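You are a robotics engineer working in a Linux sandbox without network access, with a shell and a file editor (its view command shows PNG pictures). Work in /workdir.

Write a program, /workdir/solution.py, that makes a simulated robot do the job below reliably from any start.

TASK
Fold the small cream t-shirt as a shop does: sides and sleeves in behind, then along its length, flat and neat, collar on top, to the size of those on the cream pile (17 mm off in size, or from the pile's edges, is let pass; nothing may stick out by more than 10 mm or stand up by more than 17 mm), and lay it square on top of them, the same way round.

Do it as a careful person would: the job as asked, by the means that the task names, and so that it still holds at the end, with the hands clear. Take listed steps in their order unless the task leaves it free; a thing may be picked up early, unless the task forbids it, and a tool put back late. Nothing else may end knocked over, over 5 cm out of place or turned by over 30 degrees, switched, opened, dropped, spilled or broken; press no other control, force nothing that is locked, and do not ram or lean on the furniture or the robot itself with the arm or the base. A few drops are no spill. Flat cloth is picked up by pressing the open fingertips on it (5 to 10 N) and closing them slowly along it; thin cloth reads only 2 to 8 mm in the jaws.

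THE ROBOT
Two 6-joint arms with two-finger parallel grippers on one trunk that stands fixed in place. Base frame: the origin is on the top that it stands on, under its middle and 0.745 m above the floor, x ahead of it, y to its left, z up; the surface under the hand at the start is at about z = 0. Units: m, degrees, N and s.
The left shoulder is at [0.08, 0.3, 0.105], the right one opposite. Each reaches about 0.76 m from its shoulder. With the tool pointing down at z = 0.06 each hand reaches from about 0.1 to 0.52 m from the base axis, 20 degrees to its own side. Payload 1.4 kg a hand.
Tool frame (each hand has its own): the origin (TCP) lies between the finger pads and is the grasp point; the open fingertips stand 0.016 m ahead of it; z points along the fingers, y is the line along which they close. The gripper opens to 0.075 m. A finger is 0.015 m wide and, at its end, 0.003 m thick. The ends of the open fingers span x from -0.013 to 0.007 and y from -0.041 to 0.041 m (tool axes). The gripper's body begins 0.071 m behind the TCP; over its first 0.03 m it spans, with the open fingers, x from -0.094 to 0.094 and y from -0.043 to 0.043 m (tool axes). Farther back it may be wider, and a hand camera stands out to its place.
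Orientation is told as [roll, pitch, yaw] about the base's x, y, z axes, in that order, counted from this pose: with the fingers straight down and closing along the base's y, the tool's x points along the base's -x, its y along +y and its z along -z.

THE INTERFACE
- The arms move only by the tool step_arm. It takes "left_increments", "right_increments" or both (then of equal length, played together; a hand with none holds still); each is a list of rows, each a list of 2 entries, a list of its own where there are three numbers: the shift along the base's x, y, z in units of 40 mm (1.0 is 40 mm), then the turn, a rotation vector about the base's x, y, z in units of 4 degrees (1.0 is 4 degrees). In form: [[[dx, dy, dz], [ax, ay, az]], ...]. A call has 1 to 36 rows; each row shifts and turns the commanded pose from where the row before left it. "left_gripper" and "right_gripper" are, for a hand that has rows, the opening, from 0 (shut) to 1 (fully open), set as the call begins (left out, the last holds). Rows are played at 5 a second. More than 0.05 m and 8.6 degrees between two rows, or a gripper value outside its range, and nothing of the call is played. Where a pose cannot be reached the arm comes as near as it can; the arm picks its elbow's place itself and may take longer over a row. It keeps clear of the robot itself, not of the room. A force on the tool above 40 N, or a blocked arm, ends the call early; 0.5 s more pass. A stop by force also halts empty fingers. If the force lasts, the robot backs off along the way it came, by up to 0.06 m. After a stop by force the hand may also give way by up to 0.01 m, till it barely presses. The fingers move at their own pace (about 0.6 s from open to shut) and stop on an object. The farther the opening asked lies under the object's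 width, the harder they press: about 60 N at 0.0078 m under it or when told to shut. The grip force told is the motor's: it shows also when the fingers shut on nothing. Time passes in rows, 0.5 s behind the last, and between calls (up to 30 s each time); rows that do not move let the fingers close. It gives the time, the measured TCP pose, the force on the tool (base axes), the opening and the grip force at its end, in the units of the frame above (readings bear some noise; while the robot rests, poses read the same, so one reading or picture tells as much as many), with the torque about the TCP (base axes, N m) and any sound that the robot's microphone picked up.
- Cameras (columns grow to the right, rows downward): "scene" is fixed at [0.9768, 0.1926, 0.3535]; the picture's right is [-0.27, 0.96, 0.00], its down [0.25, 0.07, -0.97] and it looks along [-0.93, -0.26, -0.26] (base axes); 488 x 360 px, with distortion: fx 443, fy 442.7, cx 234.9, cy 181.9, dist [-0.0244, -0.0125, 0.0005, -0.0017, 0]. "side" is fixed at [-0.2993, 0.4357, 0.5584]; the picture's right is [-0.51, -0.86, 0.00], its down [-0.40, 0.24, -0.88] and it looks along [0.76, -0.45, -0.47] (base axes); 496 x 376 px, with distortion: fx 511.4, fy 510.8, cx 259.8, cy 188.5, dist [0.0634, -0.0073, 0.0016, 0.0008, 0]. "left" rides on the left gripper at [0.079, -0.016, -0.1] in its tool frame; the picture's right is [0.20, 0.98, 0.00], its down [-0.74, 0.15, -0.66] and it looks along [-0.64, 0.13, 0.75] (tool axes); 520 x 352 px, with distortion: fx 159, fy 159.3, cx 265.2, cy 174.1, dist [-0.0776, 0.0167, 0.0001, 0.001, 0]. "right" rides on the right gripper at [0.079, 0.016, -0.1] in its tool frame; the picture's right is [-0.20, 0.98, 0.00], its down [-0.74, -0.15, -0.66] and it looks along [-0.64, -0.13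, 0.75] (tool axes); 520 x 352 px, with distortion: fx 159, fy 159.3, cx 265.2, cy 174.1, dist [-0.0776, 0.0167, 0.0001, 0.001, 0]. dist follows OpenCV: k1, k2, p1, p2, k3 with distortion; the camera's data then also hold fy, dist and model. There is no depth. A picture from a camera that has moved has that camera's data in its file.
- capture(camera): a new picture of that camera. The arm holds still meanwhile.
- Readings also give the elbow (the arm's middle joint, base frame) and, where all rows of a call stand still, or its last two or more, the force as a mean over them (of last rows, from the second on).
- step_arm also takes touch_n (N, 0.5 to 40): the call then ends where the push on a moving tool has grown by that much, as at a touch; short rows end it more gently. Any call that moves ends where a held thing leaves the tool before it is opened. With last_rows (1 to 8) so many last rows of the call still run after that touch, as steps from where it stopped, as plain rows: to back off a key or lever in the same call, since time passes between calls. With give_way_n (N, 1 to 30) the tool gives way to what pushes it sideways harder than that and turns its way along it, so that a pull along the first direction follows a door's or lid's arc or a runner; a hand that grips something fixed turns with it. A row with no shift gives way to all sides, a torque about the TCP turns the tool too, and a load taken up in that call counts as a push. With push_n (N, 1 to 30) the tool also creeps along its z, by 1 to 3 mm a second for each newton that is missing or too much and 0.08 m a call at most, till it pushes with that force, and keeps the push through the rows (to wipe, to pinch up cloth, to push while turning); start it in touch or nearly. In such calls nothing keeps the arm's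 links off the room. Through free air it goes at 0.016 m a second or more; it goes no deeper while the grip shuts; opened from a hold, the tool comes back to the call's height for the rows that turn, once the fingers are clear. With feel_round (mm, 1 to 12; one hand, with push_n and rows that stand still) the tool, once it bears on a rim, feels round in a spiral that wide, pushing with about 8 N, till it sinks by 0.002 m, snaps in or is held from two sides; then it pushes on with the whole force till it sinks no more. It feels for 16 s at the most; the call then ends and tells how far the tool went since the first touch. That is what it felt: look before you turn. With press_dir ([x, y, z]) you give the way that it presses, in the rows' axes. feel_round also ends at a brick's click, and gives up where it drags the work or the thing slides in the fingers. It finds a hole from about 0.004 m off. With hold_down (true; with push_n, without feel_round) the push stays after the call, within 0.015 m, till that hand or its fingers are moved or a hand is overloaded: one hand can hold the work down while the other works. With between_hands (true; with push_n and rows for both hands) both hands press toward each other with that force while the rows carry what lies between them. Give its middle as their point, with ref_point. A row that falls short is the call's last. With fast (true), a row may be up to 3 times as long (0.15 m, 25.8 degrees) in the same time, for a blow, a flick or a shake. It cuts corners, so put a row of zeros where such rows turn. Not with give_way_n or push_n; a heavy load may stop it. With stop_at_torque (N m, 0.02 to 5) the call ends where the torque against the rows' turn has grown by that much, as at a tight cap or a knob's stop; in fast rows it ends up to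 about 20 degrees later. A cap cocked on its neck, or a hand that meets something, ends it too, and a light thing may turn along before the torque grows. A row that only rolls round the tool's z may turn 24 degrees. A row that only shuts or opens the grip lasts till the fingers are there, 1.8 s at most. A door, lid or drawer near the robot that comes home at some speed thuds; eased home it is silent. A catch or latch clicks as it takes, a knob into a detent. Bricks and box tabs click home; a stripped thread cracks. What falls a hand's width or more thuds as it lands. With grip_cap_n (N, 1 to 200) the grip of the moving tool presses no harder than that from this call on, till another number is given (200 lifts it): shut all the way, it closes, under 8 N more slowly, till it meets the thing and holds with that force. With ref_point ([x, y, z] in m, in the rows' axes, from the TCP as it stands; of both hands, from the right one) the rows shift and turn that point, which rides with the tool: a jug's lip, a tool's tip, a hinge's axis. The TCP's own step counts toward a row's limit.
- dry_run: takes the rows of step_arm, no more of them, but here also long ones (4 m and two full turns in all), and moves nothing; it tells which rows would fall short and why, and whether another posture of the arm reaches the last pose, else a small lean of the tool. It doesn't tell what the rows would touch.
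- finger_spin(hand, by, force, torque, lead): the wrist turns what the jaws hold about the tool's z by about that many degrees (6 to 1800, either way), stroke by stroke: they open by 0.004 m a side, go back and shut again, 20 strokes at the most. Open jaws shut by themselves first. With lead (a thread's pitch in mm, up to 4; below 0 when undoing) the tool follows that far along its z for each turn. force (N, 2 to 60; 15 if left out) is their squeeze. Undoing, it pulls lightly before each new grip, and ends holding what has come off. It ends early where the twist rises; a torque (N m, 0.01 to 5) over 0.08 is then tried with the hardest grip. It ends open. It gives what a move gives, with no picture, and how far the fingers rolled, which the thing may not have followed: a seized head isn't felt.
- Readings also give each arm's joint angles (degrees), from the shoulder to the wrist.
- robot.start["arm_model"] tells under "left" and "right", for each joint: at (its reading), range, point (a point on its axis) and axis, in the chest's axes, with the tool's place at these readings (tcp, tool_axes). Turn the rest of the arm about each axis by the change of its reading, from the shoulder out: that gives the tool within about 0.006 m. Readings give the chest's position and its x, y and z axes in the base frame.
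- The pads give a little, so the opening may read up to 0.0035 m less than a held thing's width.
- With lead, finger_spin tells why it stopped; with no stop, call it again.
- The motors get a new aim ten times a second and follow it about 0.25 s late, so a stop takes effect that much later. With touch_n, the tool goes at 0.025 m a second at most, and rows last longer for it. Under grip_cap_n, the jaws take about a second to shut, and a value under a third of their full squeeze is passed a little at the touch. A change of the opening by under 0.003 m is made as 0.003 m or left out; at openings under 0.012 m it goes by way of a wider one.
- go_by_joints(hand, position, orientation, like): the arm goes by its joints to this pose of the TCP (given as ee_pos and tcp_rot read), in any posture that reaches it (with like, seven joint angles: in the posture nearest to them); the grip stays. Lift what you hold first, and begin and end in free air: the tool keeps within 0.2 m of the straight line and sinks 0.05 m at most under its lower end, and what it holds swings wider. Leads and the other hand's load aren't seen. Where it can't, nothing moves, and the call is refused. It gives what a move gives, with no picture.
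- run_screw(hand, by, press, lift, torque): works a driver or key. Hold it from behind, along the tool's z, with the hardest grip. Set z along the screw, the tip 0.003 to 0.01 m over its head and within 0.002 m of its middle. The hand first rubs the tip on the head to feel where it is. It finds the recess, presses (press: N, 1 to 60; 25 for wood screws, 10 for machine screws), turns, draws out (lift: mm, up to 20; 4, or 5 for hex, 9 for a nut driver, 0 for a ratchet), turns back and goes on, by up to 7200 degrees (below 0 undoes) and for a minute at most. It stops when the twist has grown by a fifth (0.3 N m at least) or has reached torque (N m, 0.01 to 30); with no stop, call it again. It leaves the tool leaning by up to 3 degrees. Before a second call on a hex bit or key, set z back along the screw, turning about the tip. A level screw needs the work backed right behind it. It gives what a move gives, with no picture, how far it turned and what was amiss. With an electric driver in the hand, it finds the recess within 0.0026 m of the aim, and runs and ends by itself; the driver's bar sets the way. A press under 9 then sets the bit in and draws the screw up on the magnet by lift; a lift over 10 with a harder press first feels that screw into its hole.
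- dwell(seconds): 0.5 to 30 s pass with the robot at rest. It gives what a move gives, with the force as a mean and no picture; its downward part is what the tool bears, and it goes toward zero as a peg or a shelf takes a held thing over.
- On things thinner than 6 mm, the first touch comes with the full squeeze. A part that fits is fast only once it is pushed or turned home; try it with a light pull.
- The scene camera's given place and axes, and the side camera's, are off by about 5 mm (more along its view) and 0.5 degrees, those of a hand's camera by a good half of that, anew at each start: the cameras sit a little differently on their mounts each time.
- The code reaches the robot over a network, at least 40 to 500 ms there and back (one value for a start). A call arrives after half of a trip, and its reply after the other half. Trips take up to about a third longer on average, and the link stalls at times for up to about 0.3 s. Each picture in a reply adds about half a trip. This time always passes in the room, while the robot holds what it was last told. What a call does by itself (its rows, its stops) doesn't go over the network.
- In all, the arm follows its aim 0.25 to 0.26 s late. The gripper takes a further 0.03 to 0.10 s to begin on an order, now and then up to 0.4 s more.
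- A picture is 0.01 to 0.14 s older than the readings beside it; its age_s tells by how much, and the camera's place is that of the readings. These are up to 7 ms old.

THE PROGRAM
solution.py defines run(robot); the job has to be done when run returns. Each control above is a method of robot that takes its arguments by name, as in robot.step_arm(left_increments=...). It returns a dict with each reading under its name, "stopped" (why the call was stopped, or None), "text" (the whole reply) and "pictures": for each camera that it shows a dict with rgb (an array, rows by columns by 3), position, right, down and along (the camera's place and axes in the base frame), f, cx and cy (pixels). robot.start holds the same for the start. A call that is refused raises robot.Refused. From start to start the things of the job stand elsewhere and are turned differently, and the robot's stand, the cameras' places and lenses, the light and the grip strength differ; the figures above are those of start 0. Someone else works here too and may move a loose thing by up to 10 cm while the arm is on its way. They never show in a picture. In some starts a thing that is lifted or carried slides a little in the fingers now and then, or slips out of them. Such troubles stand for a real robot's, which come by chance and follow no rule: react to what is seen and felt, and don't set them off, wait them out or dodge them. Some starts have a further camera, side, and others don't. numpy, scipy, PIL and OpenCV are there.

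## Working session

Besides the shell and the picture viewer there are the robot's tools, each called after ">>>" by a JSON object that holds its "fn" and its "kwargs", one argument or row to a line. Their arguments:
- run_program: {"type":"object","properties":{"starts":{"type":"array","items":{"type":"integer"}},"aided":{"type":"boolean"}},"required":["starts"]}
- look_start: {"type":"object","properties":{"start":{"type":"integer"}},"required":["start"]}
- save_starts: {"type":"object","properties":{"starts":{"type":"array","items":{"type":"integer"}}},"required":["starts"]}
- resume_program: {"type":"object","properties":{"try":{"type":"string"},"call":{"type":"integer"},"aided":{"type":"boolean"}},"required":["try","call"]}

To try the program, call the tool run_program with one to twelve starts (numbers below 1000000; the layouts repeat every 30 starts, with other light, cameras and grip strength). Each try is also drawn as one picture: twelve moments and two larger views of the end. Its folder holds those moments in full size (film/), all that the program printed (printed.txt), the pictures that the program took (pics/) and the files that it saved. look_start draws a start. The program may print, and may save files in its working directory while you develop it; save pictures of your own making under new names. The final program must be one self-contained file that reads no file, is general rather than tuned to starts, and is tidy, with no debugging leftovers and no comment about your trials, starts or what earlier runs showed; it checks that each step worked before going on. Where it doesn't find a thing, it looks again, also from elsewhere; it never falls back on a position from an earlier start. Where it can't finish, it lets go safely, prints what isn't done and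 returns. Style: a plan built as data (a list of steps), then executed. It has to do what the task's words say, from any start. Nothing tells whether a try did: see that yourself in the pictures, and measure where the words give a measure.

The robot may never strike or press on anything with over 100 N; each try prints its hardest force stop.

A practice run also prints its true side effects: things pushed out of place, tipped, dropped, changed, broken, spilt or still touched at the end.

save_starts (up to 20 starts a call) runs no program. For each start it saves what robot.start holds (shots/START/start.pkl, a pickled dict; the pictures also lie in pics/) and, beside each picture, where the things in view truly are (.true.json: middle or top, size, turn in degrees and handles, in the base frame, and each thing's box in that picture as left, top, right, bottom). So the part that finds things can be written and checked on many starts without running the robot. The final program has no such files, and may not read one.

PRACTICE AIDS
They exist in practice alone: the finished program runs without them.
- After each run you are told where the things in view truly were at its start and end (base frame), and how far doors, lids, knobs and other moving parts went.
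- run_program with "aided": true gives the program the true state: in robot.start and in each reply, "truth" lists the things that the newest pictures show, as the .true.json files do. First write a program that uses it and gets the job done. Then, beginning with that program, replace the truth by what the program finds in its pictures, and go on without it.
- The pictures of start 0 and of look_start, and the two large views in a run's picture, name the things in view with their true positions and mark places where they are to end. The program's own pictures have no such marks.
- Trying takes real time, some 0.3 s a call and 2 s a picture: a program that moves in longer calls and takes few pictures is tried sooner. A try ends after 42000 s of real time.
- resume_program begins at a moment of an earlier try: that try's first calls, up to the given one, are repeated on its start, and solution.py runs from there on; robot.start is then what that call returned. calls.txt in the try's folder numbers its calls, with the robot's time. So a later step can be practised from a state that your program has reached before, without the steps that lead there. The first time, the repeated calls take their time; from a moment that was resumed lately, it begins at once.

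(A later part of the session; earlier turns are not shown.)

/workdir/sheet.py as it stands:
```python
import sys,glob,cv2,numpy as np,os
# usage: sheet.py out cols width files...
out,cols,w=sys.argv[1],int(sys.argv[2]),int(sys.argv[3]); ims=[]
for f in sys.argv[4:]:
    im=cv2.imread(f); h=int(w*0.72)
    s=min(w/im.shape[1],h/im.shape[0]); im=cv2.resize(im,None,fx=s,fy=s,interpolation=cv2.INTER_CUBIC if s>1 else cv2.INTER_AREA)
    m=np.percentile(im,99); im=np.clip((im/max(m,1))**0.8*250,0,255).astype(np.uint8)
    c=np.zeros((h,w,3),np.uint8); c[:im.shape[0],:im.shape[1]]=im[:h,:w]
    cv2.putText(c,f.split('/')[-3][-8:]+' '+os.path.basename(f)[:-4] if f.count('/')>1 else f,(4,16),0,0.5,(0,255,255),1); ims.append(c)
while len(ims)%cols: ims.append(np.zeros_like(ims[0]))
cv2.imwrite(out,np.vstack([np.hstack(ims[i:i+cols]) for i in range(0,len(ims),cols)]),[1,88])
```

>>> {"fn": "run_program", "kwargs": {
  "starts": [9,13,14,16,24,25],
  "aided": true
}}

```text
start 9: the program ran to its end; ended at 29 s after 30 calls; force stops 0; side effects: none; picture: runs/006_start9/film.png
truly, at the start (base frame, m): small cream t-shirt middle [0.396, -0.146, 0.002], its own corners (two of the hem, then the upper outer ends) [[0.183, 0.044, 0.002], [0.148, -0.287, 0.002], [0.483, -0.408, 0.003], [0.537, 0.093, 0.003]], the middle of its top edge [0.598, -0.167, 0.002], 100% lying open; folded cream t-shirt middle [0.305, 0.273, 0.031], turned -83.0 degrees; folded cream t-shirt middle [0.307, 0.269, 0.01], turned -85.0 degrees; paper offcut middle [0.28, -0.58, 0.015], its own corners [[0.223, -0.545, 0.015], [0.218, -0.605, 0.015], [0.337, -0.615, 0.015], [0.342, -0.555, 0.015]], 100% lying open; desk fan middle [0.702, -0.595, 0.215], turned -20.0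 degrees
truly, at the end (base frame, m): small cream t-shirt middle [0.383, -0.09, 0.012], its own corners (two of the hem, then the upper outer ends) [[0.204, 0.072, 0.002], [0.181, -0.165, 0.013], [0.518, -0.271, 0.007], [0.43, -0.128, 0.009]], the middle of its top edge [0.487, -0.184, 0.02], 52% lying open; folded cream t-shirt middle [0.305, 0.273, 0.031], turned -83.0 degrees; folded cream t-shirt middle [0.307, 0.269, 0.01], turned -85.0 degrees; paper offcut middle [0.28, -0.58, 0.015], its own corners [[0.223, -0.545, 0.015], [0.218, -0.605, 0.015], [0.337, -0.615, 0.015], [0.342, -0.555, 0.015]], 100% lying open; blank watercolour sheet middle [0.295, -0.73, 0.015], its own corners [[0.205, -0.675, 0.015], [0.211, -0.794, 0.015], [0.385, -0.785, 0.015], [0.379, -0.666, 0.015]], 100% lying open
0. -45.  -6.] at [0.5649, -0.1255, 0.163] [0.3, -44.0, -6.2] F [2.1, 1.2, 0.5] gap 0.0055 13.0  wall 1639
lift       t=17.6 l cmd [ 0.1896 -0.0825  0.1845] [-25.   0.  -6.] at [0.1923, -0.0808, 0.1772] [-23.2, -0.5, -5.8] F [0.3, -1.0, -1.3] gap 0.0021 55.3  wall 1639
sweep      t=19.7 r cmd [ 0.5668 -0.0486  0.0992] [  0. -45.  -6.] at [0.5612, -0.0581, 0.0887] [-2.1, -42.7, -3.7] F [-2.9, -0.7, -1.2] gap 0.0055 12.4  wall 1663
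sweep      t=19.7 l cmd [ 0.1978 -0.0043  0.105 ] [-20.   0.  -6.] at [0.1941, -0.003, 0.1104] [-18.8, 0.9, -5.0] F [0.8, -1.9, 0.6] gap 0.0021 54.9  wall 1663
sweep      t=21.8 r cmd [0.5777 0.0508 0.0249] [  0. -42.  -6.] at [0.5808, 0.0326, 0.0359] [1.0, -42.5, -5.7] F [-2.9, -2.0, 0.6] gap 0.0055 12.4  wall 1682
sweep      t=21.8 l cmd [0.2077 0.0897 0.031 ] [ 0.  0. -6.] at [0.2065, 0.0741, 0.0482] [-1.5, -0.8, -5.2] F [1.5, -0.1, 0.1] gap 0.0021 55.2  wall 1682
open       t=23.5 l cmd [0.2077 0.0897 0.031 ] [ 0.  0. -6.] at [0.2057, 0.0757, 0.0466] [-1.3, -0.7, -5.5] F [0.1, -0.3, -0.2] gap 0.026 0.0  wall 1697
open       t=23.5 r cmd [0.5777 0.0508 0.0249] [  0. -42.  -6.] at [0.5817, 0.0321, 0.0354] [0.7, -42.7, -5.9] F [-2.6, -1.4, -0.1] gap 0.0265 0.0  wall 1697
off        t=24.3 r cmd [0.5793 0.0708 0.1292] [ -0. -45.  -6.] at [0.5819, 0.0323, 0.0377] [0.8, -42.8, -6.0] F [-2.5, -1.3, -0.5] gap 0.0265 0.0  wall 1702
off        t=24.3 l cmd [0.2102 0.1138 0.1355] [-15.   0.  -6.] at [0.2044, 0.0836, 0.0501] [-0.4, 0.1, -5.3] F [1.5, -1.3, -0.2] gap 0.026 0.0  wall 1702
[{'name': 'small cream t-shirt', 'centre': [0.421, -0.044, 0.006], 'corners': [[0.633, 0.024, 0.019], [0.195, 0.107, 0.011], [0.198, -0.17, 0.013], [0.52, -0.27, 0.006]], 'top_z': 0.035, 'own_corners': [[0.195, 0.065, 0.002], [0.198, -0.17, 0.013], [0.53, -0.263, 0.007], [0.505, -0.062, 0.002]], 'lies_open': 0.78, 'neck': [0.622, -0.014, 0.002]}, {'name': 'folded cream t-shirt', 'centre': [0.307, 0.269, 0.01], 'size': [0.189, 0.229, 0.021], 'yaw': -85.0, 'tilt': 0, 'foot_top_z': [-0.002, 0.022]}, {'name': 'folded cream t-shirt', 'centre': [0.305, 0.273, 0.031], 'size': [0.189, 0.229, 0.021], 'yaw': -83.0, 'tilt': 0, 'foot_top_z': [0.021, 0.042]}]
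look       t=28.3 l cmd [0.2965 0.2061 0.1647] [  0. -15. -60.] at [0.2903, 0.1801, 0.0852] [14.8, -14.7, -59.0] F [0.4, -1.1, 1.5] gap 0.026 0.1  wall 1730
look       t=28.3 r cmd [ 0.3265 -0.2761  0.1647] [  0. -15.  60.] at [0.3324, -0.3154, 0.064] [-1.0, -12.1, 59.5] F [1.7, 0.2, 0.4] gap 0.0265 0.0  wall 1730

start 13: the program ran to its end; ended at 25 s after 30 calls; force stops 0; side effects: none; picture: runs/006_start13/film.png
truly, at the start (base frame, m): small cream t-shirt middle [0.401, -0.145, 0.002], its own corners (two of the hem, then the upper outer ends) [[0.152, -0.007, 0.002], [0.191, -0.338, 0.002], [0.544, -0.382, 0.003], [0.485, 0.119, 0.003]], the middle of its top edge [0.603, -0.122, 0.002], 100% lying open; folded cream t-shirt middle [0.277, 0.301, 0.031], turned -87.0 degrees; folded cream t-shirt middle [0.278, 0.294, 0.01], turned -90.0 degrees; paper offcut middle [0.28, -0.58, 0.015], its own corners [[0.223, -0.545, 0.015], [0.218, -0.605, 0.015], [0.337, -0.615, 0.015], [0.342, -0.555, 0.015]], 100% lying open; desk fan middle [0.702, -0.595, 0.215], turned -20.0 degrees
truly, at the end (base frame, m): small cream t-shirt middle [0.407, -0.144, 0.002], its own corners (two of the hem, then the upper outer ends) [[0.159, -0.006, 0.002], [0.195, -0.334, 0.002], [0.545, -0.382, 0.002], [0.495, 0.113, 0.007]], the middle of its top edge [0.607, -0.121, 0.002], 100% lying open; folded cream t-shirt middle [0.277, 0.301, 0.031], turned -87.0 degrees; folded cream t-shirt middle [0.278, 0.294, 0.01], turned -90.0 degrees; paper offcut middle [0.28, -0.58, 0.015], its own corners [[0.223, -0.545, 0.015], [0.218, -0.605, 0.015], [0.337, -0.615, 0.015], [0.342, -0.555, 0.015]], 100% lying open; blank watercolour sheet middle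 [0.295, -0.73, 0.015], its own corners [[0.205, -0.675, 0.015], [0.211, -0.794, 0.015], [0.385, -0.785, 0.015], [0.379, -0.666, 0.015]], 100% lying open
92] [ -0.  -45.    6.7] at [0.5532, -0.0911, 0.1558] [0.3, -41.6, 7.1] F [0.0, -0.4, -0.7] gap 0.0 40.6  wall 1509
lift       t=13.8 l cmd [ 0.186  -0.1293  0.1845] [-25.    0.    6.7] at [0.1957, -0.1199, 0.1783] [-23.9, -1.7, 6.8] F [-0.5, 1.0, -0.3] gap 0.0 30.1  wall 1509
sweep      t=15.9 r cmd [ 0.5465 -0.0133  0.0992] [ -0.  -45.    6.7] at [0.5449, -0.0169, 0.1079] [0.6, -44.4, 7.9] F [0.4, -0.1, 0.7] gap 0.0 40.8  wall 1512
sweep      t=15.9 l cmd [ 0.1769 -0.0511  0.105 ] [-20.    0.    6.7] at [0.1789, -0.0457, 0.098] [-17.5, -0.1, 6.9] F [-0.3, -1.0, 1.1] gap 0.0 30.8  wall 1512
sweep      t=18.5 r cmd [0.5354 0.0861 0.0249] [  0.  -42.    6.7] at [0.5375, 0.0848, 0.0304] [1.2, -41.9, 7.1] F [-3.7, -3.2, -0.4] gap 0.0 40.9  wall 1514
sweep      t=18.5 l cmd [0.1659 0.0428 0.031 ] [0.  0.  6.7] at [0.1668, 0.0452, 0.0277] [0.9, 0.3, 6.4] F [0.1, -1.8, 0.6] gap 0.0 30.5  wall 1514
open       t=20.2 l cmd [0.1659 0.0428 0.031 ] [0.  0.  6.7] at [0.1677, 0.0461, 0.0269] [1.0, 0.1, 6.3] F [-0.6, -1.1, -0.4] gap 0.026 0.0  wall 1517
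open       t=20.2 r cmd [0.5354 0.0861 0.0249] [  0.  -42.    6.7] at [0.5385, 0.084, 0.0309] [0.9, -42.0, 6.8] F [-0.4, -1.8, 0.6] gap 0.026 0.0  wall 1517
off        t=21.2 r cmd [0.5326 0.1059 0.1292] [ -0.  -45.    6.7] at [0.54, 0.0917, 0.0447] [2.0, -42.8, 6.2] F [-2.4, -2.6, -0.6] gap 0.026 0.1  wall 1517
off        t=21.2 l cmd [0.1631 0.0668 0.1355] [-15.    0.    6.7] at [0.1664, 0.0571, 0.0474] [0.4, -0.2, 6.5] F [0.1, 0.3, -0.7] gap 0.026 0.0  wall 1517
[{'name': 'small cream t-shirt', 'centre': [0.407, -0.144, 0.002], 'corners': [[0.545, -0.382, 0.002], [0.489, 0.118, 0.002], [0.159, -0.006, 0.002], [0.195, -0.334, 0.002]], 'top_z': 0.01, 'own_corners': [[0.159, -0.006, 0.002], [0.195, -0.334, 0.002], [0.545, -0.382, 0.002], [0.489, 0.118, 0.002]], 'lies_open': 1.0, 'neck': [0.607, -0.122, 0.002]}, {'name': 'folded cream t-shirt', 'centre': [0.278, 0.294, 0.01], 'size': [0.189, 0.229, 0.021], 'yaw': -90.0, 'tilt': 0, 'foot_top_z': [-0.002, 0.022]}, {'name': 'folded cream t-shirt', 'centre': [0.277, 0.301, 0.031], 'size': [0.189, 0.229, 0.021], 'yaw': -87.0, 'tilt': 0, 'foot_top_z': [0.021, 0.042]}]
look       t=25.1 l cmd [0.2965 0.2061 0.1647] [  0. -15. -60.] at [0.3028, 0.1996, 0.0825] [15.5, -14.5, -60.1] F [0.6, -1.3, 0.0] gap 0.026 0.1  wall 1534
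look       t=25.1 r cmd [ 0.3265 -0.2761  0.1647] [  0. -15.  60.] at [0.3371, -0.2887, 0.0657] [-0.4, -11.1, 59.9] F [1.7, 0.5, 0.6] gap 0.026 0.1  wall 1534

start 14: the program ran to its end; ended at 26 s after 30 calls; force stops 0; side effects: none; picture: runs/006_start14/film.png
truly, at the start (base frame, m): small cream t-shirt middle [0.412, -0.131, 0.002], its own corners (two of the hem, then the upper outer ends) [[0.183, 0.039, 0.002], [0.178, -0.294, 0.002], [0.522, -0.385, 0.003], [0.531, 0.119, 0.003]], the middle of its top edge [0.615, -0.134, 0.002], 100% lying open; folded cream t-shirt middle [0.277, 0.236, 0.031], turned -93.0 degrees; folded cream t-shirt middle [0.275, 0.224, 0.01], turned -95.0 degrees; paper offcut middle [0.28, -0.58, 0.015], its own corners [[0.223, -0.545, 0.015], [0.218, -0.605, 0.015], [0.337, -0.615, 0.015], [0.342, -0.555, 0.015]], 100% lying open; desk fan middle [0.702, -0.595, 0.215], turned -20.0 degrees
truly, at the end (base frame, m): small cream t-shirt middle [0.417, -0.128, 0.002], its own corners (two of the hem, then the upper outer ends) [[0.185, 0.038, 0.002], [0.186, -0.291, 0.002], [0.526, -0.381, 0.002], [0.531, 0.12, 0.002]], the middle of its top edge [0.619, -0.131, 0.002], 100% lying open; folded cream t-shirt middle [0.277, 0.236, 0.031], turned -93.0 degrees; folded cream t-shirt middle [0.275, 0.224, 0.01], turned -95.0 degrees; paper offcut middle [0.28, -0.58, 0.015], its own corners [[0.223, -0.545, 0.015], [0.218, -0.605, 0.015], [0.337, -0.615, 0.015], [0.342, -0.555, 0.015]], 100% lying open; blank watercolour sheet middle [0.295, -0.73, 0.015], its own corners [[0.205, -0.675, 0.015], [0.211, -0.794, 0.015], [0.385, -0.785, 0.015], [0.379, -0.666, 0.015]], 100% lying open
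0.9] at [0.5693, -0.0994, 0.1527] [-0.1, -41.4, -0.5] F [2.0, 1.4, 0.7] gap 0.0 33.7  wall 1530
lift       t=14.0 l cmd [ 0.2007 -0.0865  0.1845] [-25.    0.   -0.9] at [0.2092, -0.0873, 0.1851] [-25.3, -1.8, -0.6] F [-0.1, -0.1, -0.5] gap 0.0 33.6  wall 1530
sweep      t=16.4 r cmd [ 0.5733 -0.0189  0.0992] [ -0.  -45.   -0.9] at [0.5658, -0.0261, 0.0903] [-0.7, -42.1, 0.9] F [-2.5, -1.6, -1.4] gap 0.0 34.2  wall 1533
sweep      t=16.4 l cmd [ 0.2018 -0.0078  0.105 ] [-20.    0.   -0.9] at [0.203, -0.0087, 0.1088] [-19.4, 0.0, -0.2] F [0.9, -1.7, 0.5] gap 0.0 34.3  wall 1533
sweep      t=18.4 r cmd [0.5753 0.0811 0.0249] [ -0.  -42.   -0.9] at [0.5744, 0.0458, 0.0448] [1.0, -41.7, -0.6] F [-1.3, -1.3, 0.5] gap 0.0 34.2  wall 1535
sweep      t=18.4 l cmd [0.2033 0.0867 0.031 ] [ 0.   0.  -0.9] at [0.2062, 0.0549, 0.0544] [-3.5, -1.7, -0.7] F [-0.5, 0.0, 0.2] gap 0.0 34.4  wall 1535
open       t=20.4 l cmd [0.2033 0.0867 0.031 ] [ 0.   0.  -0.9] at [0.2061, 0.0577, 0.0521] [-2.5, -1.6, -1.1] F [-1.0, -0.2, 0.1] gap 0.026 0.1  wall 1538
open       t=20.4 r cmd [0.5753 0.0811 0.0249] [ -0.  -42.   -0.9] at [0.5744, 0.0447, 0.0462] [1.1, -41.8, -0.9] F [-0.1, 0.0, -1.1] gap 0.026 0.1  wall 1538
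off        t=21.2 r cmd [0.5751 0.1011 0.1292] [ -0.  -45.   -0.9] at [0.5744, 0.0448, 0.0463] [1.1, -41.8, -0.9] F [-0.1, -0.8, 0.6] gap 0.026 0.0  wall 1538
off        t=21.2 l cmd [0.2036 0.1108 0.1355] [-15.    0.   -0.9] at [0.206, 0.0659, 0.0544] [-1.6, -0.8, -0.8] F [0.3, -0.8, -0.5] gap 0.026 0.0  wall 1538
[{'name': 'small cream t-shirt', 'centre': [0.417, -0.128, 0.002], 'corners': [[0.526, -0.381, 0.002], [0.531, 0.12, 0.002], [0.185, 0.038, 0.002], [0.186, -0.291, 0.002]], 'top_z': 0.008, 'own_corners': [[0.185, 0.038, 0.002], [0.186, -0.291, 0.002], [0.526, -0.381, 0.002], [0.531, 0.12, 0.002]], 'lies_open': 1.0, 'neck': [0.619, -0.131, 0.002]}, {'name': 'folded cream t-shirt', 'centre': [0.275, 0.224, 0.01], 'size': [0.189, 0.229, 0.021], 'yaw': -95.0, 'tilt': 0, 'foot_top_z': [-0.002, 0.022]}, {'name': 'folded cream t-shirt', 'centre': [0.277, 0.236, 0.031], 'size': [0.189, 0.229, 0.021], 'yaw': -93.0, 'tilt': 0, 'foot_top_z': [0.021, 0.042]}]
look       t=25.2 l cmd [0.2965 0.2061 0.1647] [  0. -15. -60.] at [0.2973, 0.1653, 0.0891] [14.1, -15.1, -60.1] F [0.6, -1.3, -0.2] gap 0.026 0.0  wall 1545
look       t=25.2 r cmd [ 0.3265 -0.2761  0.1647] [  0. -15.  60.] at [0.3285, -0.332, 0.0727] [-0.5, -10.9, 59.9] F [1.3, -0.2, 1.2] gap 0.026 0.0  wall 1545

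start 16: the program ran to its end; ended at 34 s after 30 calls; force stops 0; side effects: none; picture: runs/006_start16/film.png
truly, at the start (base frame, m): small cream t-shirt middle [0.427, -0.122, 0.002], its own corners (two of the hem, then the upper outer ends) [[0.19, 0.037, 0.002], [0.202, -0.296, 0.002], [0.551, -0.37, 0.003], [0.533, 0.134, 0.003]], the middle of its top edge [0.63, -0.115, 0.002], 100% lying open; folded cream t-shirt middle [0.279, 0.221, 0.031], turned -94.0 degrees; folded cream t-shirt middle [0.277, 0.209, 0.01], turned -97.0 degrees; paper offcut middle [0.28, -0.58, 0.015], its own corners [[0.223, -0.545, 0.015], [0.218, -0.605, 0.015], [0.337, -0.615, 0.015], [0.342, -0.555, 0.015]], 100% lying open; desk fan middle [0.702, -0.595, 0.215], turned -20.0 degrees
truly, at the end (base frame, m): small cream t-shirt middle [0.492, -0.083, 0.007], its own corners (two of the hem, then the upper outer ends) [[0.279, 0.058, 0.002], [0.307, -0.267, 0.002], [0.66, -0.248, 0.001], [0.623, 0.011, 0.001]], the middle of its top edge [0.648, 0.014, 0.002], 72% lying open; folded cream t-shirt middle [0.279, 0.221, 0.031], turned -94.0 degrees; folded cream t-shirt middle [0.277, 0.209, 0.01], turned -97.0 degrees; paper offcut middle [0.28, -0.58, 0.015], its own corners [[0.223, -0.545, 0.015], [0.218, -0.605, 0.015], [0.337, -0.615, 0.015], [0.342, -0.555, 0.015]], 100% lying open; blank watercolour sheet middle [0.295, -0.73, 0.015], its own corners [[0.205, -0.675, 0.015], [0.211, -0.794, 0.015], [0.385, -0.785, 0.015], [0.379, -0.666, 0.015]], 100% lying open; desk fan middle [0.702, -0.595, 0.215], turned -20.0 degrees
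818, -0.0801, 0.1544] [-0.2, -41.8, 2.1] F [1.6, 1.5, 0.5] gap 0.0027 53.0  wall 1624
lift       t=18.1 l cmd [ 0.2139 -0.0876  0.1845] [-25.    0.    1.9] at [0.2225, -0.0873, 0.1751] [-24.0, -1.0, 2.6] F [0.8, -1.0, -1.3] gap 0.0 37.0  wall 1624
sweep      t=21.9 r cmd [ 0.5828 -0.002   0.0992] [  0.  -45.    1.9] at [0.5752, -0.0097, 0.0908] [-1.2, -42.4, 3.3] F [-3.3, -2.5, 0.2] gap 0.0027 53.2  wall 1656
sweep      t=21.9 l cmd [ 0.2112 -0.009   0.105 ] [-20.    0.    1.9] at [0.2124, -0.0078, 0.1054] [-19.2, -0.2, 2.7] F [0.0, -1.7, 0.2] gap 0.0 37.1  wall 1656
sweep      t=24.3 r cmd [0.5799 0.0979 0.0249] [ -0.  -42.    1.9] at [0.5834, 0.0365, 0.0617] [0.3, -43.1, 2.2] F [-2.0, -0.8, -1.1] gap 0.0027 52.9  wall 1674
sweep      t=24.3 l cmd [0.2078 0.0947 0.0281] [-35.    0.    1.9] at [0.2129, 0.0506, 0.0614] [-27.8, 0.3, 3.8] F [-0.5, -0.7, 0.4] gap 0.0 36.5  wall 1674
open       t=27.5 l cmd [0.2078 0.0947 0.0281] [-35.    0.    1.9] at [0.2149, 0.046, 0.0639] [-29.7, -0.5, 2.8] F [1.0, -1.2, 0.5] gap 0.026 0.1  wall 1697
open       t=27.5 r cmd [0.5799 0.0979 0.0249] [ -0.  -42.    1.9] at [0.5826, 0.0359, 0.0637] [0.5, -43.0, 1.5] F [-1.4, -0.8, 0.6] gap 0.0267 0.0  wall 1697
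off        t=28.5 r cmd [0.5788 0.1179 0.1292] [  0.  -45.    1.9] at [0.5814, 0.0366, 0.0661] [0.9, -43.0, 1.2] F [-0.7, -1.3, 1.5] gap 0.0267 0.0  wall 1700
off        t=28.5 l cmd [0.2073 0.1097 0.1355] [-15.    0.    1.9] at [0.2157, 0.0521, 0.0711] [-30.0, -1.1, 3.1] F [0.8, 0.1, -1.8] gap 0.026 0.1  wall 1700
[{'name': 'small cream t-shirt', 'centre': [0.495, -0.081, 0.007], 'corners': [[0.651, -0.259, 0.002], [0.655, 0.061, 0.004], [0.279, 0.058, 0.002], [0.307, -0.267, 0.002]], 'top_z': 0.039, 'own_corners': [[0.279, 0.058, 0.002], [0.307, -0.267, 0.002], [0.658, -0.249, 0.002], [0.63, 0.012, 0.001]], 'lies_open': 0.73, 'neck': [0.657, 0.013, 0.002]}, {'name': 'folded cream t-shirt', 'centre': [0.277, 0.209, 0.01], 'size': [0.189, 0.229, 0.021], 'yaw': -97.0, 'tilt': 0, 'foot_top_z': [-0.002, 0.022]}, {'name': 'folded cream t-shirt', 'centre': [0.279, 0.221, 0.031], 'size': [0.189, 0.229, 0.021], 'yaw': -94.0, 'tilt': 0, 'foot_top_z': [0.021, 0.042]}]
look       t=32.7 l cmd [0.2965 0.2061 0.1647] [  0. -15. -60.] at [0.2967, 0.1443, 0.106] [-16.5, -16.3, -59.2] F [-3.1, 0.2, -1.0] gap 0.026 0.1  wall 1712
look       t=32.7 r cmd [ 0.3265 -0.2761  0.1647] [  0. -15.  60.] at [0.3316, -0.3602, 0.091] [-1.0, -11.8, 59.2] F [1.8, -1.5, 0.6] gap 0.0267 0.1  wall 1712

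start 24: the program ran to its end; ended at 32 s after 30 calls; force stops 0; side effects: none; picture: runs/006_start24/film.png
truly, at the start (base frame, m): small cream t-shirt middle [0.412, -0.088, 0.002], its own corners (two of the hem, then the upper outer ends) [[0.181, 0.079, 0.002], [0.18, -0.254, 0.002], [0.526, -0.341, 0.003], [0.527, 0.164, 0.003]], the middle of its top edge [0.615, -0.088, 0.002], 100% lying open; folded cream t-shirt middle [0.292, 0.332, 0.031], turned -90.0 degrees; folded cream t-shirt middle [0.29, 0.323, 0.01], turned -92.0 degrees; paper offcut middle [0.28, -0.58, 0.015], its own corners [[0.223, -0.545, 0.015], [0.218, -0.605, 0.015], [0.337, -0.615, 0.015], [0.342, -0.555, 0.015]], 100% lying open; desk fan middle [0.702, -0.595, 0.215], turned -20.0 degrees
truly, at the end (base frame, m): small cream t-shirt middle [0.431, -0.079, 0.002], its own corners (two of the hem, then the upper outer ends) [[0.203, 0.087, 0.002], [0.202, -0.238, 0.002], [0.542, -0.328, 0.001], [0.524, 0.163, 0.001]], the middle of its top edge [0.635, -0.078, 0.002], 100% lying open; paper offcut middle [0.28, -0.58, 0.015], its own corners [[0.223, -0.545, 0.015], [0.218, -0.605, 0.015], [0.337, -0.615, 0.015], [0.342, -0.555, 0.015]], 100% lying open; folded cream t-shirt middle [0.292, 0.332, 0.031], turned -90.0 degrees; folded cream t-shirt middle [0.29, 0.323, 0.01], turned -92.0 degrees; blank watercolour sheet middle [0.295, -0.73, 0.015], its own corners [[0.205, -0.675, 0.015], [0.211, -0.794, 0.015], [0.385, -0.785, 0.015], [0.379, -0.666, 0.015]], 100% lying open; desk fan middle [0.702, -0.595, 0.215], turned -20.0 degrees
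  0.1792] [  0.  -45.   -0.1] at [0.5688, -0.0584, 0.1481] [-1.2, -41.6, 0.7] F [0.4, 1.2, -0.8] gap 0.0 8.3  wall 1617
lift       t=18.8 l cmd [ 0.2    -0.0463  0.1845] [-25.    0.   -0.1] at [0.2057, -0.0477, 0.178] [-24.1, -0.9, 0.5] F [-0.5, 0.6, -1.1] gap 0.0 0.1  wall 1617
sweep      t=21.7 r cmd [0.5717 0.0265 0.0992] [  0.  -45.   -0.1] at [0.5643, 0.0145, 0.0867] [-2.0, -41.9, 2.0] F [-3.5, -2.0, -2.2] gap 0.0 8.3  wall 1621
sweep      t=21.7 l cmd [0.2001 0.0324 0.105 ] [-20.    0.   -0.1] at [0.1989, 0.0297, 0.1071] [-19.1, 0.3, 0.9] F [0.5, 0.1, 0.1] gap 0.0 0.2  wall 1621
sweep      t=23.3 r cmd [0.5723 0.1265 0.0249] [ -0.  -42.   -0.1] at [0.5711, 0.0391, 0.0726] [-0.2, -43.1, 0.5] F [-1.7, -1.4, -0.8] gap 0.0 8.6  wall 1623
sweep      t=23.3 l cmd [0.2002 0.127  0.031 ] [ 0.   0.  -0.1] at [0.2017, 0.0446, 0.0941] [-16.0, -1.1, 0.5] F [-0.8, -0.7, 1.0] gap 0.0 0.0  wall 1623
open       t=25.8 l cmd [0.2002 0.127  0.031 ] [ 0.   0.  -0.1] at [0.202, 0.048, 0.0929] [-15.2, -1.2, 0.3] F [-0.3, -0.8, 0.7] gap 0.026 0.0  wall 1627
open       t=25.8 r cmd [0.5723 0.1265 0.0249] [ -0.  -42.   -0.1] at [0.5704, 0.0384, 0.0735] [-0.1, -43.0, 0.3] F [0.4, 0.6, 0.4] gap 0.026 0.0  wall 1627
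off        t=26.7 r cmd [0.5718 0.1465 0.1292] [  0.  -45.   -0.1] at [0.5713, 0.0392, 0.0798] [0.5, -43.5, -0.1] F [-1.1, -1.2, 0.3] gap 0.026 0.2  wall 1627
off        t=26.7 l cmd [0.2003 0.1511 0.1355] [-15.    0.   -0.1] at [0.2003, 0.058, 0.093] [-13.7, 0.0, 0.5] F [0.3, -0.8, 0.1] gap 0.026 0.0  wall 1627
[{'name': 'small cream t-shirt', 'centre': [0.431, -0.079, 0.002], 'corners': [[0.542, -0.328, 0.001], [0.524, 0.163, 0.001], [0.203, 0.087, 0.002], [0.202, -0.238, 0.002]], 'top_z': 0.01, 'own_corners': [[0.203, 0.087, 0.002], [0.202, -0.238, 0.002], [0.542, -0.328, 0.001], [0.524, 0.163, 0.001]], 'lies_open': 1.0, 'neck': [0.635, -0.078, 0.002]}, {'name': 'folded cream t-shirt', 'centre': [0.29, 0.323, 0.01], 'size': [0.189, 0.229, 0.021], 'yaw': -92.0, 'tilt': 0, 'foot_top_z': [-0.002, 0.022]}, {'name': 'folded cream t-shirt', 'centre': [0.292, 0.332, 0.031], 'size': [0.189, 0.229, 0.021], 'yaw': -90.0, 'tilt': 0, 'foot_top_z': [0.021, 0.042]}]
look       t=30.9 l cmd [0.2965 0.2061 0.1647] [ -0. -15. -60.] at [0.2942, 0.1147, 0.1284] [0.4, -16.3, -59.5] F [-0.8, 0.5, -0.7] gap 0.026 0.1  wall 1631
look       t=30.9 r cmd [ 0.3265 -0.2761  0.1647] [  0. -15.  60.] at [0.326, -0.3805, 0.1024] [-0.8, -12.1, 60.1] F [0.9, 0.6, 0.2] gap 0.026 0.0  wall 1631

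start 25: the program ran to its end; ended at 26 s after 30 calls; force stops 0; side effects: none; picture: runs/006_start25/film.png
truly, at the start (base frame, m): small cream t-shirt middle [0.406, -0.14, 0.002], its own corners (two of the hem, then the upper outer ends) [[0.188, 0.043, 0.002], [0.163, -0.289, 0.002], [0.502, -0.401, 0.003], [0.539, 0.103, 0.003]], the middle of its top edge [0.608, -0.156, 0.002], 100% lying open; folded cream t-shirt middle [0.293, 0.264, 0.031], turned -77.0 degrees; folded cream t-shirt middle [0.295, 0.262, 0.01], turned -79.0 degrees; paper offcut middle [0.28, -0.58, 0.015], its own corners [[0.223, -0.545, 0.015], [0.218, -0.605, 0.015], [0.337, -0.615, 0.015], [0.342, -0.555, 0.015]], 100% lying open; desk fan middle [0.702, -0.595, 0.215], turned -20.0 degrees
truly, at the end (base frame, m): small cream t-shirt middle [0.355, -0.136, 0.011], its own corners (two of the hem, then the upper outer ends) [[0.213, 0.079, 0.002], [0.143, -0.18, 0.004], [0.459, -0.346, 0.002], [0.416, -0.17, 0.012]], the middle of its top edge [0.471, -0.237, 0.018], 53% lying open; folded cream t-shirt middle [0.293, 0.264, 0.031], turned -77.0 degrees; folded cream t-shirt middle [0.295, 0.262, 0.01], turned -79.0 degrees; paper offcut middle [0.28, -0.58, 0.015], its own corners [[0.223, -0.545, 0.015], [0.218, -0.605, 0.015], [0.337, -0.615, 0.015], [0.342, -0.555, 0.015]], 100% lying open; blank watercolour sheet middle [0.295, -0.73, 0.015], its own corners [[0.205, -0.675, 0.015], [0.211, -0.794, 0.015], [0.385, -0.785, 0.015], [0.379, -0.666, 0.015]], 100% lying open
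, -0.1159, 0.1569] [-0.2, -42.9, -3.8] F [1.5, 1.5, 0.8] gap 0.0031 59.2  wall 1606
lift       t=14.6 l cmd [ 0.1973 -0.0833  0.1845] [-25.    0.   -4.4] at [0.2039, -0.0796, 0.1767] [-22.8, -0.3, -3.7] F [1.0, -0.5, -1.2] gap 0.0031 58.8  wall 1606
sweep      t=16.8 r cmd [ 0.5734 -0.0385  0.0992] [  0.  -45.   -4.4] at [0.5655, -0.0468, 0.085] [-1.6, -42.1, -1.8] F [-3.5, -1.2, -1.1] gap 0.0031 59.0  wall 1642
sweep      t=16.8 l cmd [ 0.2033 -0.0048  0.105 ] [-20.    0.   -4.4] at [0.2027, -0.0045, 0.1094] [-18.9, 0.5, -3.0] F [1.4, -2.1, -0.9] gap 0.0031 59.1  wall 1642
sweep      t=18.8 r cmd [0.5815 0.0611 0.0249] [ -0.  -42.   -4.4] at [0.5851, 0.0357, 0.0404] [1.6, -43.2, -4.6] F [-2.6, -0.6, 0.3] gap 0.0031 58.5  wall 1665
sweep      t=18.8 l cmd [0.2105 0.0895 0.031 ] [ 0.   0.  -4.4] at [0.2133, 0.0576, 0.0568] [-3.6, -1.9, -3.4] F [1.0, -0.3, 0.4] gap 0.0031 59.3  wall 1665
open       t=20.5 l cmd [0.2105 0.0895 0.031 ] [ 0.   0.  -4.4] at [0.21, 0.0633, 0.0561] [-2.2, -1.2, -3.6] F [-0.9, 0.7, 0.5] gap 0.026 0.1  wall 1679
open       t=20.5 r cmd [0.5815 0.0611 0.0249] [ -0.  -42.   -4.4] at [0.5834, 0.0342, 0.0376] [0.7, -42.8, -4.4] F [-1.7, -1.4, 0.6] gap 0.026 0.0  wall 1679
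off        t=21.3 r cmd [0.5825 0.0811 0.1292] [  0.  -45.   -4.4] at [0.5828, 0.0339, 0.0375] [0.5, -42.7, -4.3] F [-2.0, -0.4, -0.3] gap 0.026 0.1  wall 1683
off        t=21.3 l cmd [0.2124 0.1135 0.1355] [-15.    0.   -4.4] at [0.2072, 0.0723, 0.0573] [-0.7, 0.1, -3.7] F [0.5, -0.6, -0.1] gap 0.026 0.0  wall 1683
[{'name': 'small cream t-shirt', 'centre': [0.422, -0.057, 0.004], 'corners': [[0.638, 0.017, 0.01], [0.201, 0.095, 0.013], [0.192, -0.193, 0.006], [0.538, -0.284, 0.002]], 'top_z': 0.026, 'own_corners': [[0.195, 0.07, 0.002], [0.192, -0.193, 0.006], [0.538, -0.284, 0.002], [0.504, -0.05, 0.001]], 'lies_open': 0.82, 'neck': [0.623, -0.032, 0.002]}, {'name': 'folded cream t-shirt', 'centre': [0.295, 0.262, 0.01], 'size': [0.189, 0.229, 0.021], 'yaw': -79.0, 'tilt': 0, 'foot_top_z': [-0.002, 0.022]}, {'name': 'folded cream t-shirt', 'centre': [0.293, 0.264, 0.031], 'size': [0.189, 0.229, 0.021], 'yaw': -77.0, 'tilt': 0, 'foot_top_z': [0.021, 0.042]}]
look       t=25.4 l cmd [0.2965 0.2061 0.1647] [  0. -15. -60.] at [0.2912, 0.169, 0.0892] [14.2, -14.4, -58.9] F [0.6, -1.2, 1.4] gap 0.026 0.1  wall 1715
look       t=25.4 r cmd [ 0.3265 -0.2761  0.1647] [ -0. -15.  60.] at [0.3292, -0.326, 0.0644] [-0.7, -12.0, 59.5] F [2.5, 0.9, 0.4] gap 0.026 0.1  wall 1715
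```

```bash
cd /workdir; head -1 runs/006_start9/printed.txt; for s in 9 13 14 16 24 25; do echo == $s; grep -v -E '^(left|right|chest|t:)' runs/006_start$s/printed.txt | grep -E '^(hover|push|close|raise)|short|stopp' | cut -c1-250| sed 's/cmd.*at \[/[/; s/wall.*//'; done; ls runs/006_start9/pics/*.png
```

```text
/workdir/runs/006_start9
== 9
hover      t=4.3 r [0.5613, -0.0758, 0.0433] [0.8, -34.4, -5.6] F [0.7, -0.5, 0.7] gap 0.0749 0.0  
hover      t=4.3 l [0.2005, -0.0228, 0.045] [-1.0, -0.2, -6.5] F [-0.1, 0.2, 1.0] gap 0.0749 0.1  
push       t=6.6 l [0.2011, -0.0236, 0.0215] [-1.0, -0.2, -6.4] F [0.0, -0.2, 2.5] gap 0.0749 0.1  
push       t=6.6 r [0.5676, -0.0766, 0.0215] [0.1, -33.7, -5.5] F [-4.2, -1.0, 1.9] gap 0.0749 0.1  
close      t=13.6 l [0.2033, -0.0297, 0.0201] [-2.6, -0.8, -6.3] F [1.5, -0.4, 7.2] gap 0.0021 55.5  
close      t=13.6 r [0.586, -0.0725, 0.0191] [1.4, -35.3, -6.3] F [-7.1, -2.2, 5.6] gap 0.0055 13.3  
raise      t=15.1 l [0.2028, -0.0227, 0.0417] [0.2, 0.2, -6.2] F [0.5, -0.3, -1.0] gap 0.0021 55.0  
raise      t=15.1 r [0.5844, -0.0752, 0.036] [0.4, -33.6, -5.8] F [-4.3, -2.1, -0.6] gap 0.0055 12.8  
== 13
over       t=2.7 r [0.5125, -0.0878, 0.0965] [0.3, -25.6, 5.9] F [3.7, 1.3, 0.5] gap 0.0449 0.0 stopped in row 11 (left hand): the arm was blocked (arm near the other arm); the commanded pose is no
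over       t=2.7 l [0.2251, 0.0001, 0.1038] [-0.2, 0.9, 4.1] F [1.9, 0.0, 0.6] gap 0.0449 0.1 stopped in row 11 (left hand): the arm was blocked (arm near the other arm); the commanded pose is now the me
stopped in row 11 (left hand): the arm was blocked (arm near the other arm); the commanded pose is now the measured one
hover      t=4.6 r [0.5074, -0.0922, 0.036] [0.4, -25.1, 5.7] F [1.3, 1.3, 0.6] gap 0.0449 0.1  
hover      t=4.6 l [0.2246, 0.0043, 0.0468] [-1.6, 0.0, 2.8] F [1.0, 0.4, 0.8] gap 0.0449 0.1  
push       t=6.9 l [0.2245, 0.0041, 0.0231] [-1.6, 0.0, 2.8] F [0.6, 0.2, 0.7] gap 0.0449 0.1  
push       t=6.9 r [0.5154, -0.0886, 0.026] [0.8, -26.2, 5.7] F [-1.0, -0.1, 0.8] gap 0.0449 0.1  
close      t=9.7 l [0.2243, 0.003, 0.0186] [-1.7, -0.1, 2.5] F [0.6, 0.1, 8.7] gap 0.0 30.3  
close      t=9.7 r [0.5227, -0.0876, 0.0213] [1.2, -27.0, 5.6] F [-3.9, -1.7, 5.2] gap 0.0 41.3  
raise      t=11.2 l [0.2213, 0.0084, 0.0407] [0.2, 1.2, 2.6] F [-0.4, 0.4, -1.0] gap 0.0 30.7  
raise      t=11.2 r [0.5246, -0.0881, 0.0433] [0.9, -26.1, 5.7] F [-2.6, -1.3, -1.7] gap 0.0 40.8  
== 14
over       t=2.6 r [0.5357, -0.0863, 0.0977] [-0.5, -26.3, 0.5] F [1.8, 1.1, 0.0] gap 0.0304 0.0 stopped in row 10 (left hand): the arm was blocked (arm near the other arm); the commanded pose is n
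over       t=2.6 l [0.2371, 0.0296, 0.1059] [-0.2, 0.9, -1.6] F [1.2, 0.1, 0.9] gap 0.0304 0.1 stopped in row 10 (left hand): the arm was blocked (arm near the other arm); the commanded pose is now th
stopped in row 10 (left hand): the arm was blocked (arm near the other arm); the commanded pose is now the measured one
hover      t=4.4 r [0.5327, -0.0907, 0.0307] [-0.4, -25.8, 0.5] F [2.0, 1.1, 0.3] gap 0.0304 0.0  
hover      t=4.4 l [0.2361, 0.0329, 0.0491] [-1.3, -0.1, -2.8] F [-0.3, 0.2, 1.5] gap 0.0304 0.1  
push       t=6.9 l [0.2366, 0.0326, 0.0241] [-1.2, 0.0, -2.8] F [0.0, 0.5, 1.0] gap 0.0304 0.0  
push       t=6.9 r [0.5408, -0.0885, 0.0276] [0.4, -27.4, 0.4] F [-1.6, 0.0, 0.6] gap 0.0304 0.0  
close      t=9.3 l [0.2367, 0.0317, 0.0185] [-1.2, 0.0, -2.9] F [0.9, -0.5, 8.8] gap 0.0 34.0  
close      t=9.3 r [0.5493, -0.0874, 0.0196] [0.5, -27.7, 0.8] F [-4.1, -0.9, 3.8] gap 0.0 34.3  
raise      t=11.0 l [0.2329, 0.0364, 0.0373] [0.4, 1.6, -3.0] F [1.0, 0.8, -1.5] gap 0.0 34.2  
raise      t=11.0 r [0.5548, -0.0866, 0.0504] [0.8, -28.3, 0.5] F [-3.2, -2.0, 0.2] gap 0.0 33.8  
== 16
hover      t=4.5 r [0.559, -0.0562, 0.0285] [-0.1, -29.5, 2.5] F [1.8, 0.7, 0.6] gap 0.045 0.0  
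hover      t=4.5 l [0.2293, -0.005, 0.0447] [-1.0, 0.0, 1.4] F [-1.0, 0.2, -0.2] gap 0.045 0.2  
push       t=7.7 l [0.2298, -0.0056, 0.0206] [-1.1, -0.1, 1.5] F [0.5, -0.7, 1.2] gap 0.045 0.1  
push       t=7.7 r [0.5656, -0.0555, 0.0265] [0.5, -30.5, 2.0] F [-3.9, -2.9, 1.5] gap 0.045 0.1  
close      t=12.7 l [0.2302, -0.0054, 0.0169] [-1.4, 0.0, 1.7] F [0.5, 0.6, 7.9] gap 0.0 36.9  
close      t=12.7 r [0.5871, -0.0465, 0.0261] [2.0, -33.4, 1.2] F [-5.8, -2.2, 6.3] gap 0.0027 52.9  
raise      t=15.1 l [0.2286, -0.0005, 0.0345] [0.7, 1.1, 1.7] F [-0.5, 0.0, -1.0] gap 0.0 37.1  
raise      t=15.1 r [0.5863, -0.0497, 0.0411] [0.9, -31.8, 1.7] F [-3.2, -1.4, -0.6] gap 0.0027 52.5  
== 24
hover      t=4.1 r [0.5451, -0.0381, 0.0208] [-0.7, -28.4, 0.9] F [3.1, 1.5, 0.7] gap 0.019 0.1  
hover      t=4.1 l [0.2222, 0.0369, 0.0434] [-1.0, 0.0, -0.5] F [0.6, 0.4, 0.8] gap 0.0185 0.1  
push       t=6.9 l [0.2219, 0.0366, 0.0216] [-1.0, 0.0, -0.5] F [-0.4, -0.9, 3.5] gap 0.0185 0.0  
push       t=6.9 r [0.5529, -0.0366, 0.0178] [0.0, -29.5, 0.3] F [-3.5, -1.6, -1.1] gap 0.019 0.1  
close      t=14.0 l [0.2219, 0.0364, 0.0212] [-1.0, -0.1, -0.4] F [1.6, 1.0, 7.7] gap 0.0 1.6  
close      t=14.0 r [0.5771, -0.0265, 0.0149] [1.6, -32.5, -0.3] F [-5.9, -2.4, 6.3] gap 0.0 8.2  
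raise      t=15.9 l [0.2205, 0.0407, 0.0477] [0.7, 1.0, -0.3] F [0.3, -0.9, -1.1] gap 0.0 0.0  
raise      t=15.9 r [0.5823, -0.0306, 0.0356] [1.3, -32.1, -0.7] F [-3.6, -1.8, -0.5] gap 0.0 8.8  
== 25
hover      t=4.4 r [0.5659, -0.0671, 0.0263] [-0.3, -32.6, -3.4] F [2.3, 1.5, 0.4] gap 0.045 0.0  
hover      t=4.4 l [0.2125, -0.0153, 0.0459] [-1.1, -0.2, -4.4] F [-0.5, 0.4, 0.5] gap 0.045 0.0  
push       t=6.7 l [0.2128, -0.016, 0.0229] [-1.2, -0.2, -4.3] F [0.5, 0.7, 0.7] gap 0.045 0.0  
push       t=6.7 r [0.574, -0.0659, 0.0233] [0.4, -33.6, -4.0] F [-3.4, -1.8, 0.3] gap 0.045 0.0  
close      t=10.5 l [0.2135, -0.0177, 0.0222] [-1.5, -0.5, -4.4] F [1.8, 0.8, 4.8] gap 0.0031 59.1  
close      t=10.5 r [0.5856, -0.0619, 0.0225] [1.2, -34.8, -4.6] F [-5.6, -2.3, 3.6] gap 0.0031 59.6  
raise      t=12.1 l [0.2144, -0.0144, 0.0511] [0.3, 0.0, -4.5] F [0.8, -0.4, -1.5] gap 0.0031 58.9  
raise      t=12.1 r [0.5846, -0.064, 0.0514] [0.5, -33.8, -4.3] F [-4.3, -1.1, -1.6] gap 0.0031 59.1  
runs/006_start9/pics/000_left.png
runs/006_start9/pics/000_right.png
runs/006_start9/pics/000_scene.png
runs/006_start9/pics/000_side.png
runs/006_start9/pics/003_left.png
runs/006_start9/pics/004_right.png
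runs/006_start9/pics/009_left.png
runs/006_start9/pics/010_right.png
runs/006_start9/pics/013_left.png
runs/006_start9/pics/014_right.png
runs/006_start9/pics/015_scene.png
runs/006_start9/pics/016_side.png
runs/006_start9/pics/018_left.png
runs/006_start9/pics/019_scene.png
runs/006_start9/pics/021_left.png
runs/006_start9/pics/022_right.png
runs/006_start9/pics/023_scene.png
runs/006_start9/pics/024_side.png
runs/006_start9/pics/027_left.png
runs/006_start9/pics/030_left.png
runs/006_start9/pics/031_right.png
runs/006_start9/pics/032_scene.png
runs/006_start9/pics/033_side.png
```

View /workdir/runs/006_start9/film.png

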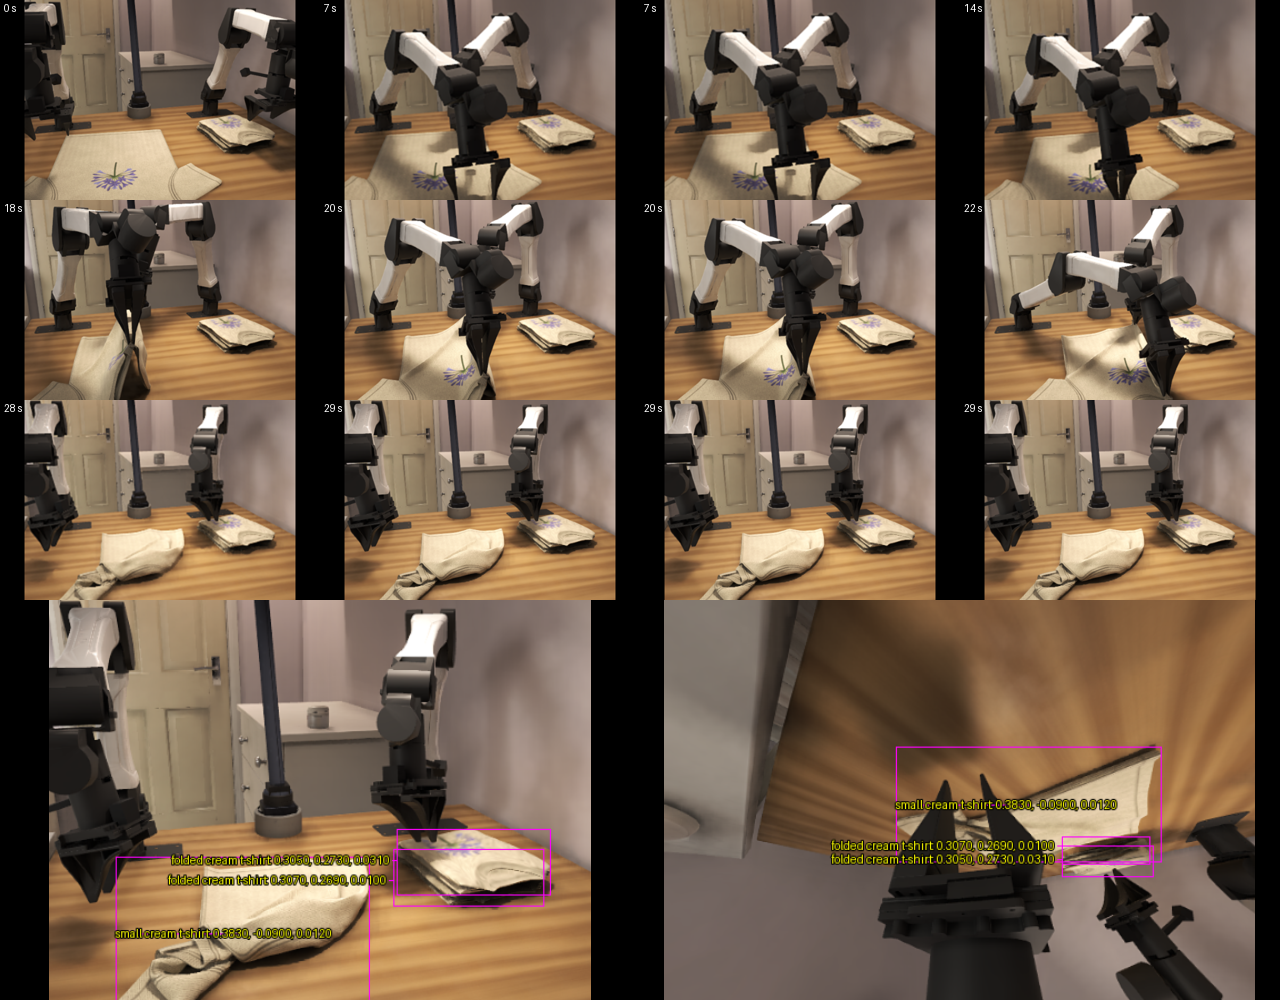

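```bash
cd /workdir; for s in 9 25 24; do grep -h -v -E '^(left_|right_|chest|t:|over|hover|push|close|raise|lift|sweep|open|off|look|\[)' runs/006_start$s/printed.txt | cut -c1-300 | sort | uniq -c; done; cd runs/006_start25/pics; python3 ../../../sheet.py /workdir/v/a.jpg 3 520 003_left.png 004_right.png 009_left.png 010_right.png 013_left.png 016_side.png 018_left.png 021_left.png 024_side.png
```

```text
      1 /workdir/runs/006_start9
      1 0.0, 61.3, 40.1, 107.1, 27.7]
      1 9 {'op': 1.0}
      1 left joints allow a turn about the tool's z of: [180.0, -60.0]
      1 right joints allow a turn about the tool's z of: [90.0, -150.0]
      1 .9, 0.0, 55.9, 42.4, 106.4, 26.8]
      1 /workdir/runs/006_start25
      1 25 {'op': 0.6, 'push': 4}
      1 left joints allow a turn about the tool's z of: [180.0, -60.0]
      1 right joints allow a turn about the tool's z of: [90.0, -150.0]
      1  0.0, 50.4, 48.6, 104.3, 26.7]
      1 /workdir/runs/006_start24
      1 24 {'op': 0.25}
      1 left joints allow a turn about the tool's z of: [180.0, -60.0]
      1 right joints allow a turn about the tool's z of: [90.0, -150.0][ WARN:0@0.114] global loadsave.cpp:275 findDecoder imread_('009_left.png'): can't open/read file: check file path/integrity
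Traceback (most recent call last):
  File "/workdir/runs/006_start25/pics/../../../sheet.py", line 6, in <module>
    s=min(w/im.shape[1],h/im.shape[0]); im=cv2.resize(im,None,fx=s,fy=s,interpolation=cv2.INTER_CUBIC if s>1 else cv2.INTER_AREA)
            ^^^^^^^^
AttributeError: 'NoneType' object has no attribute 'shape'
```

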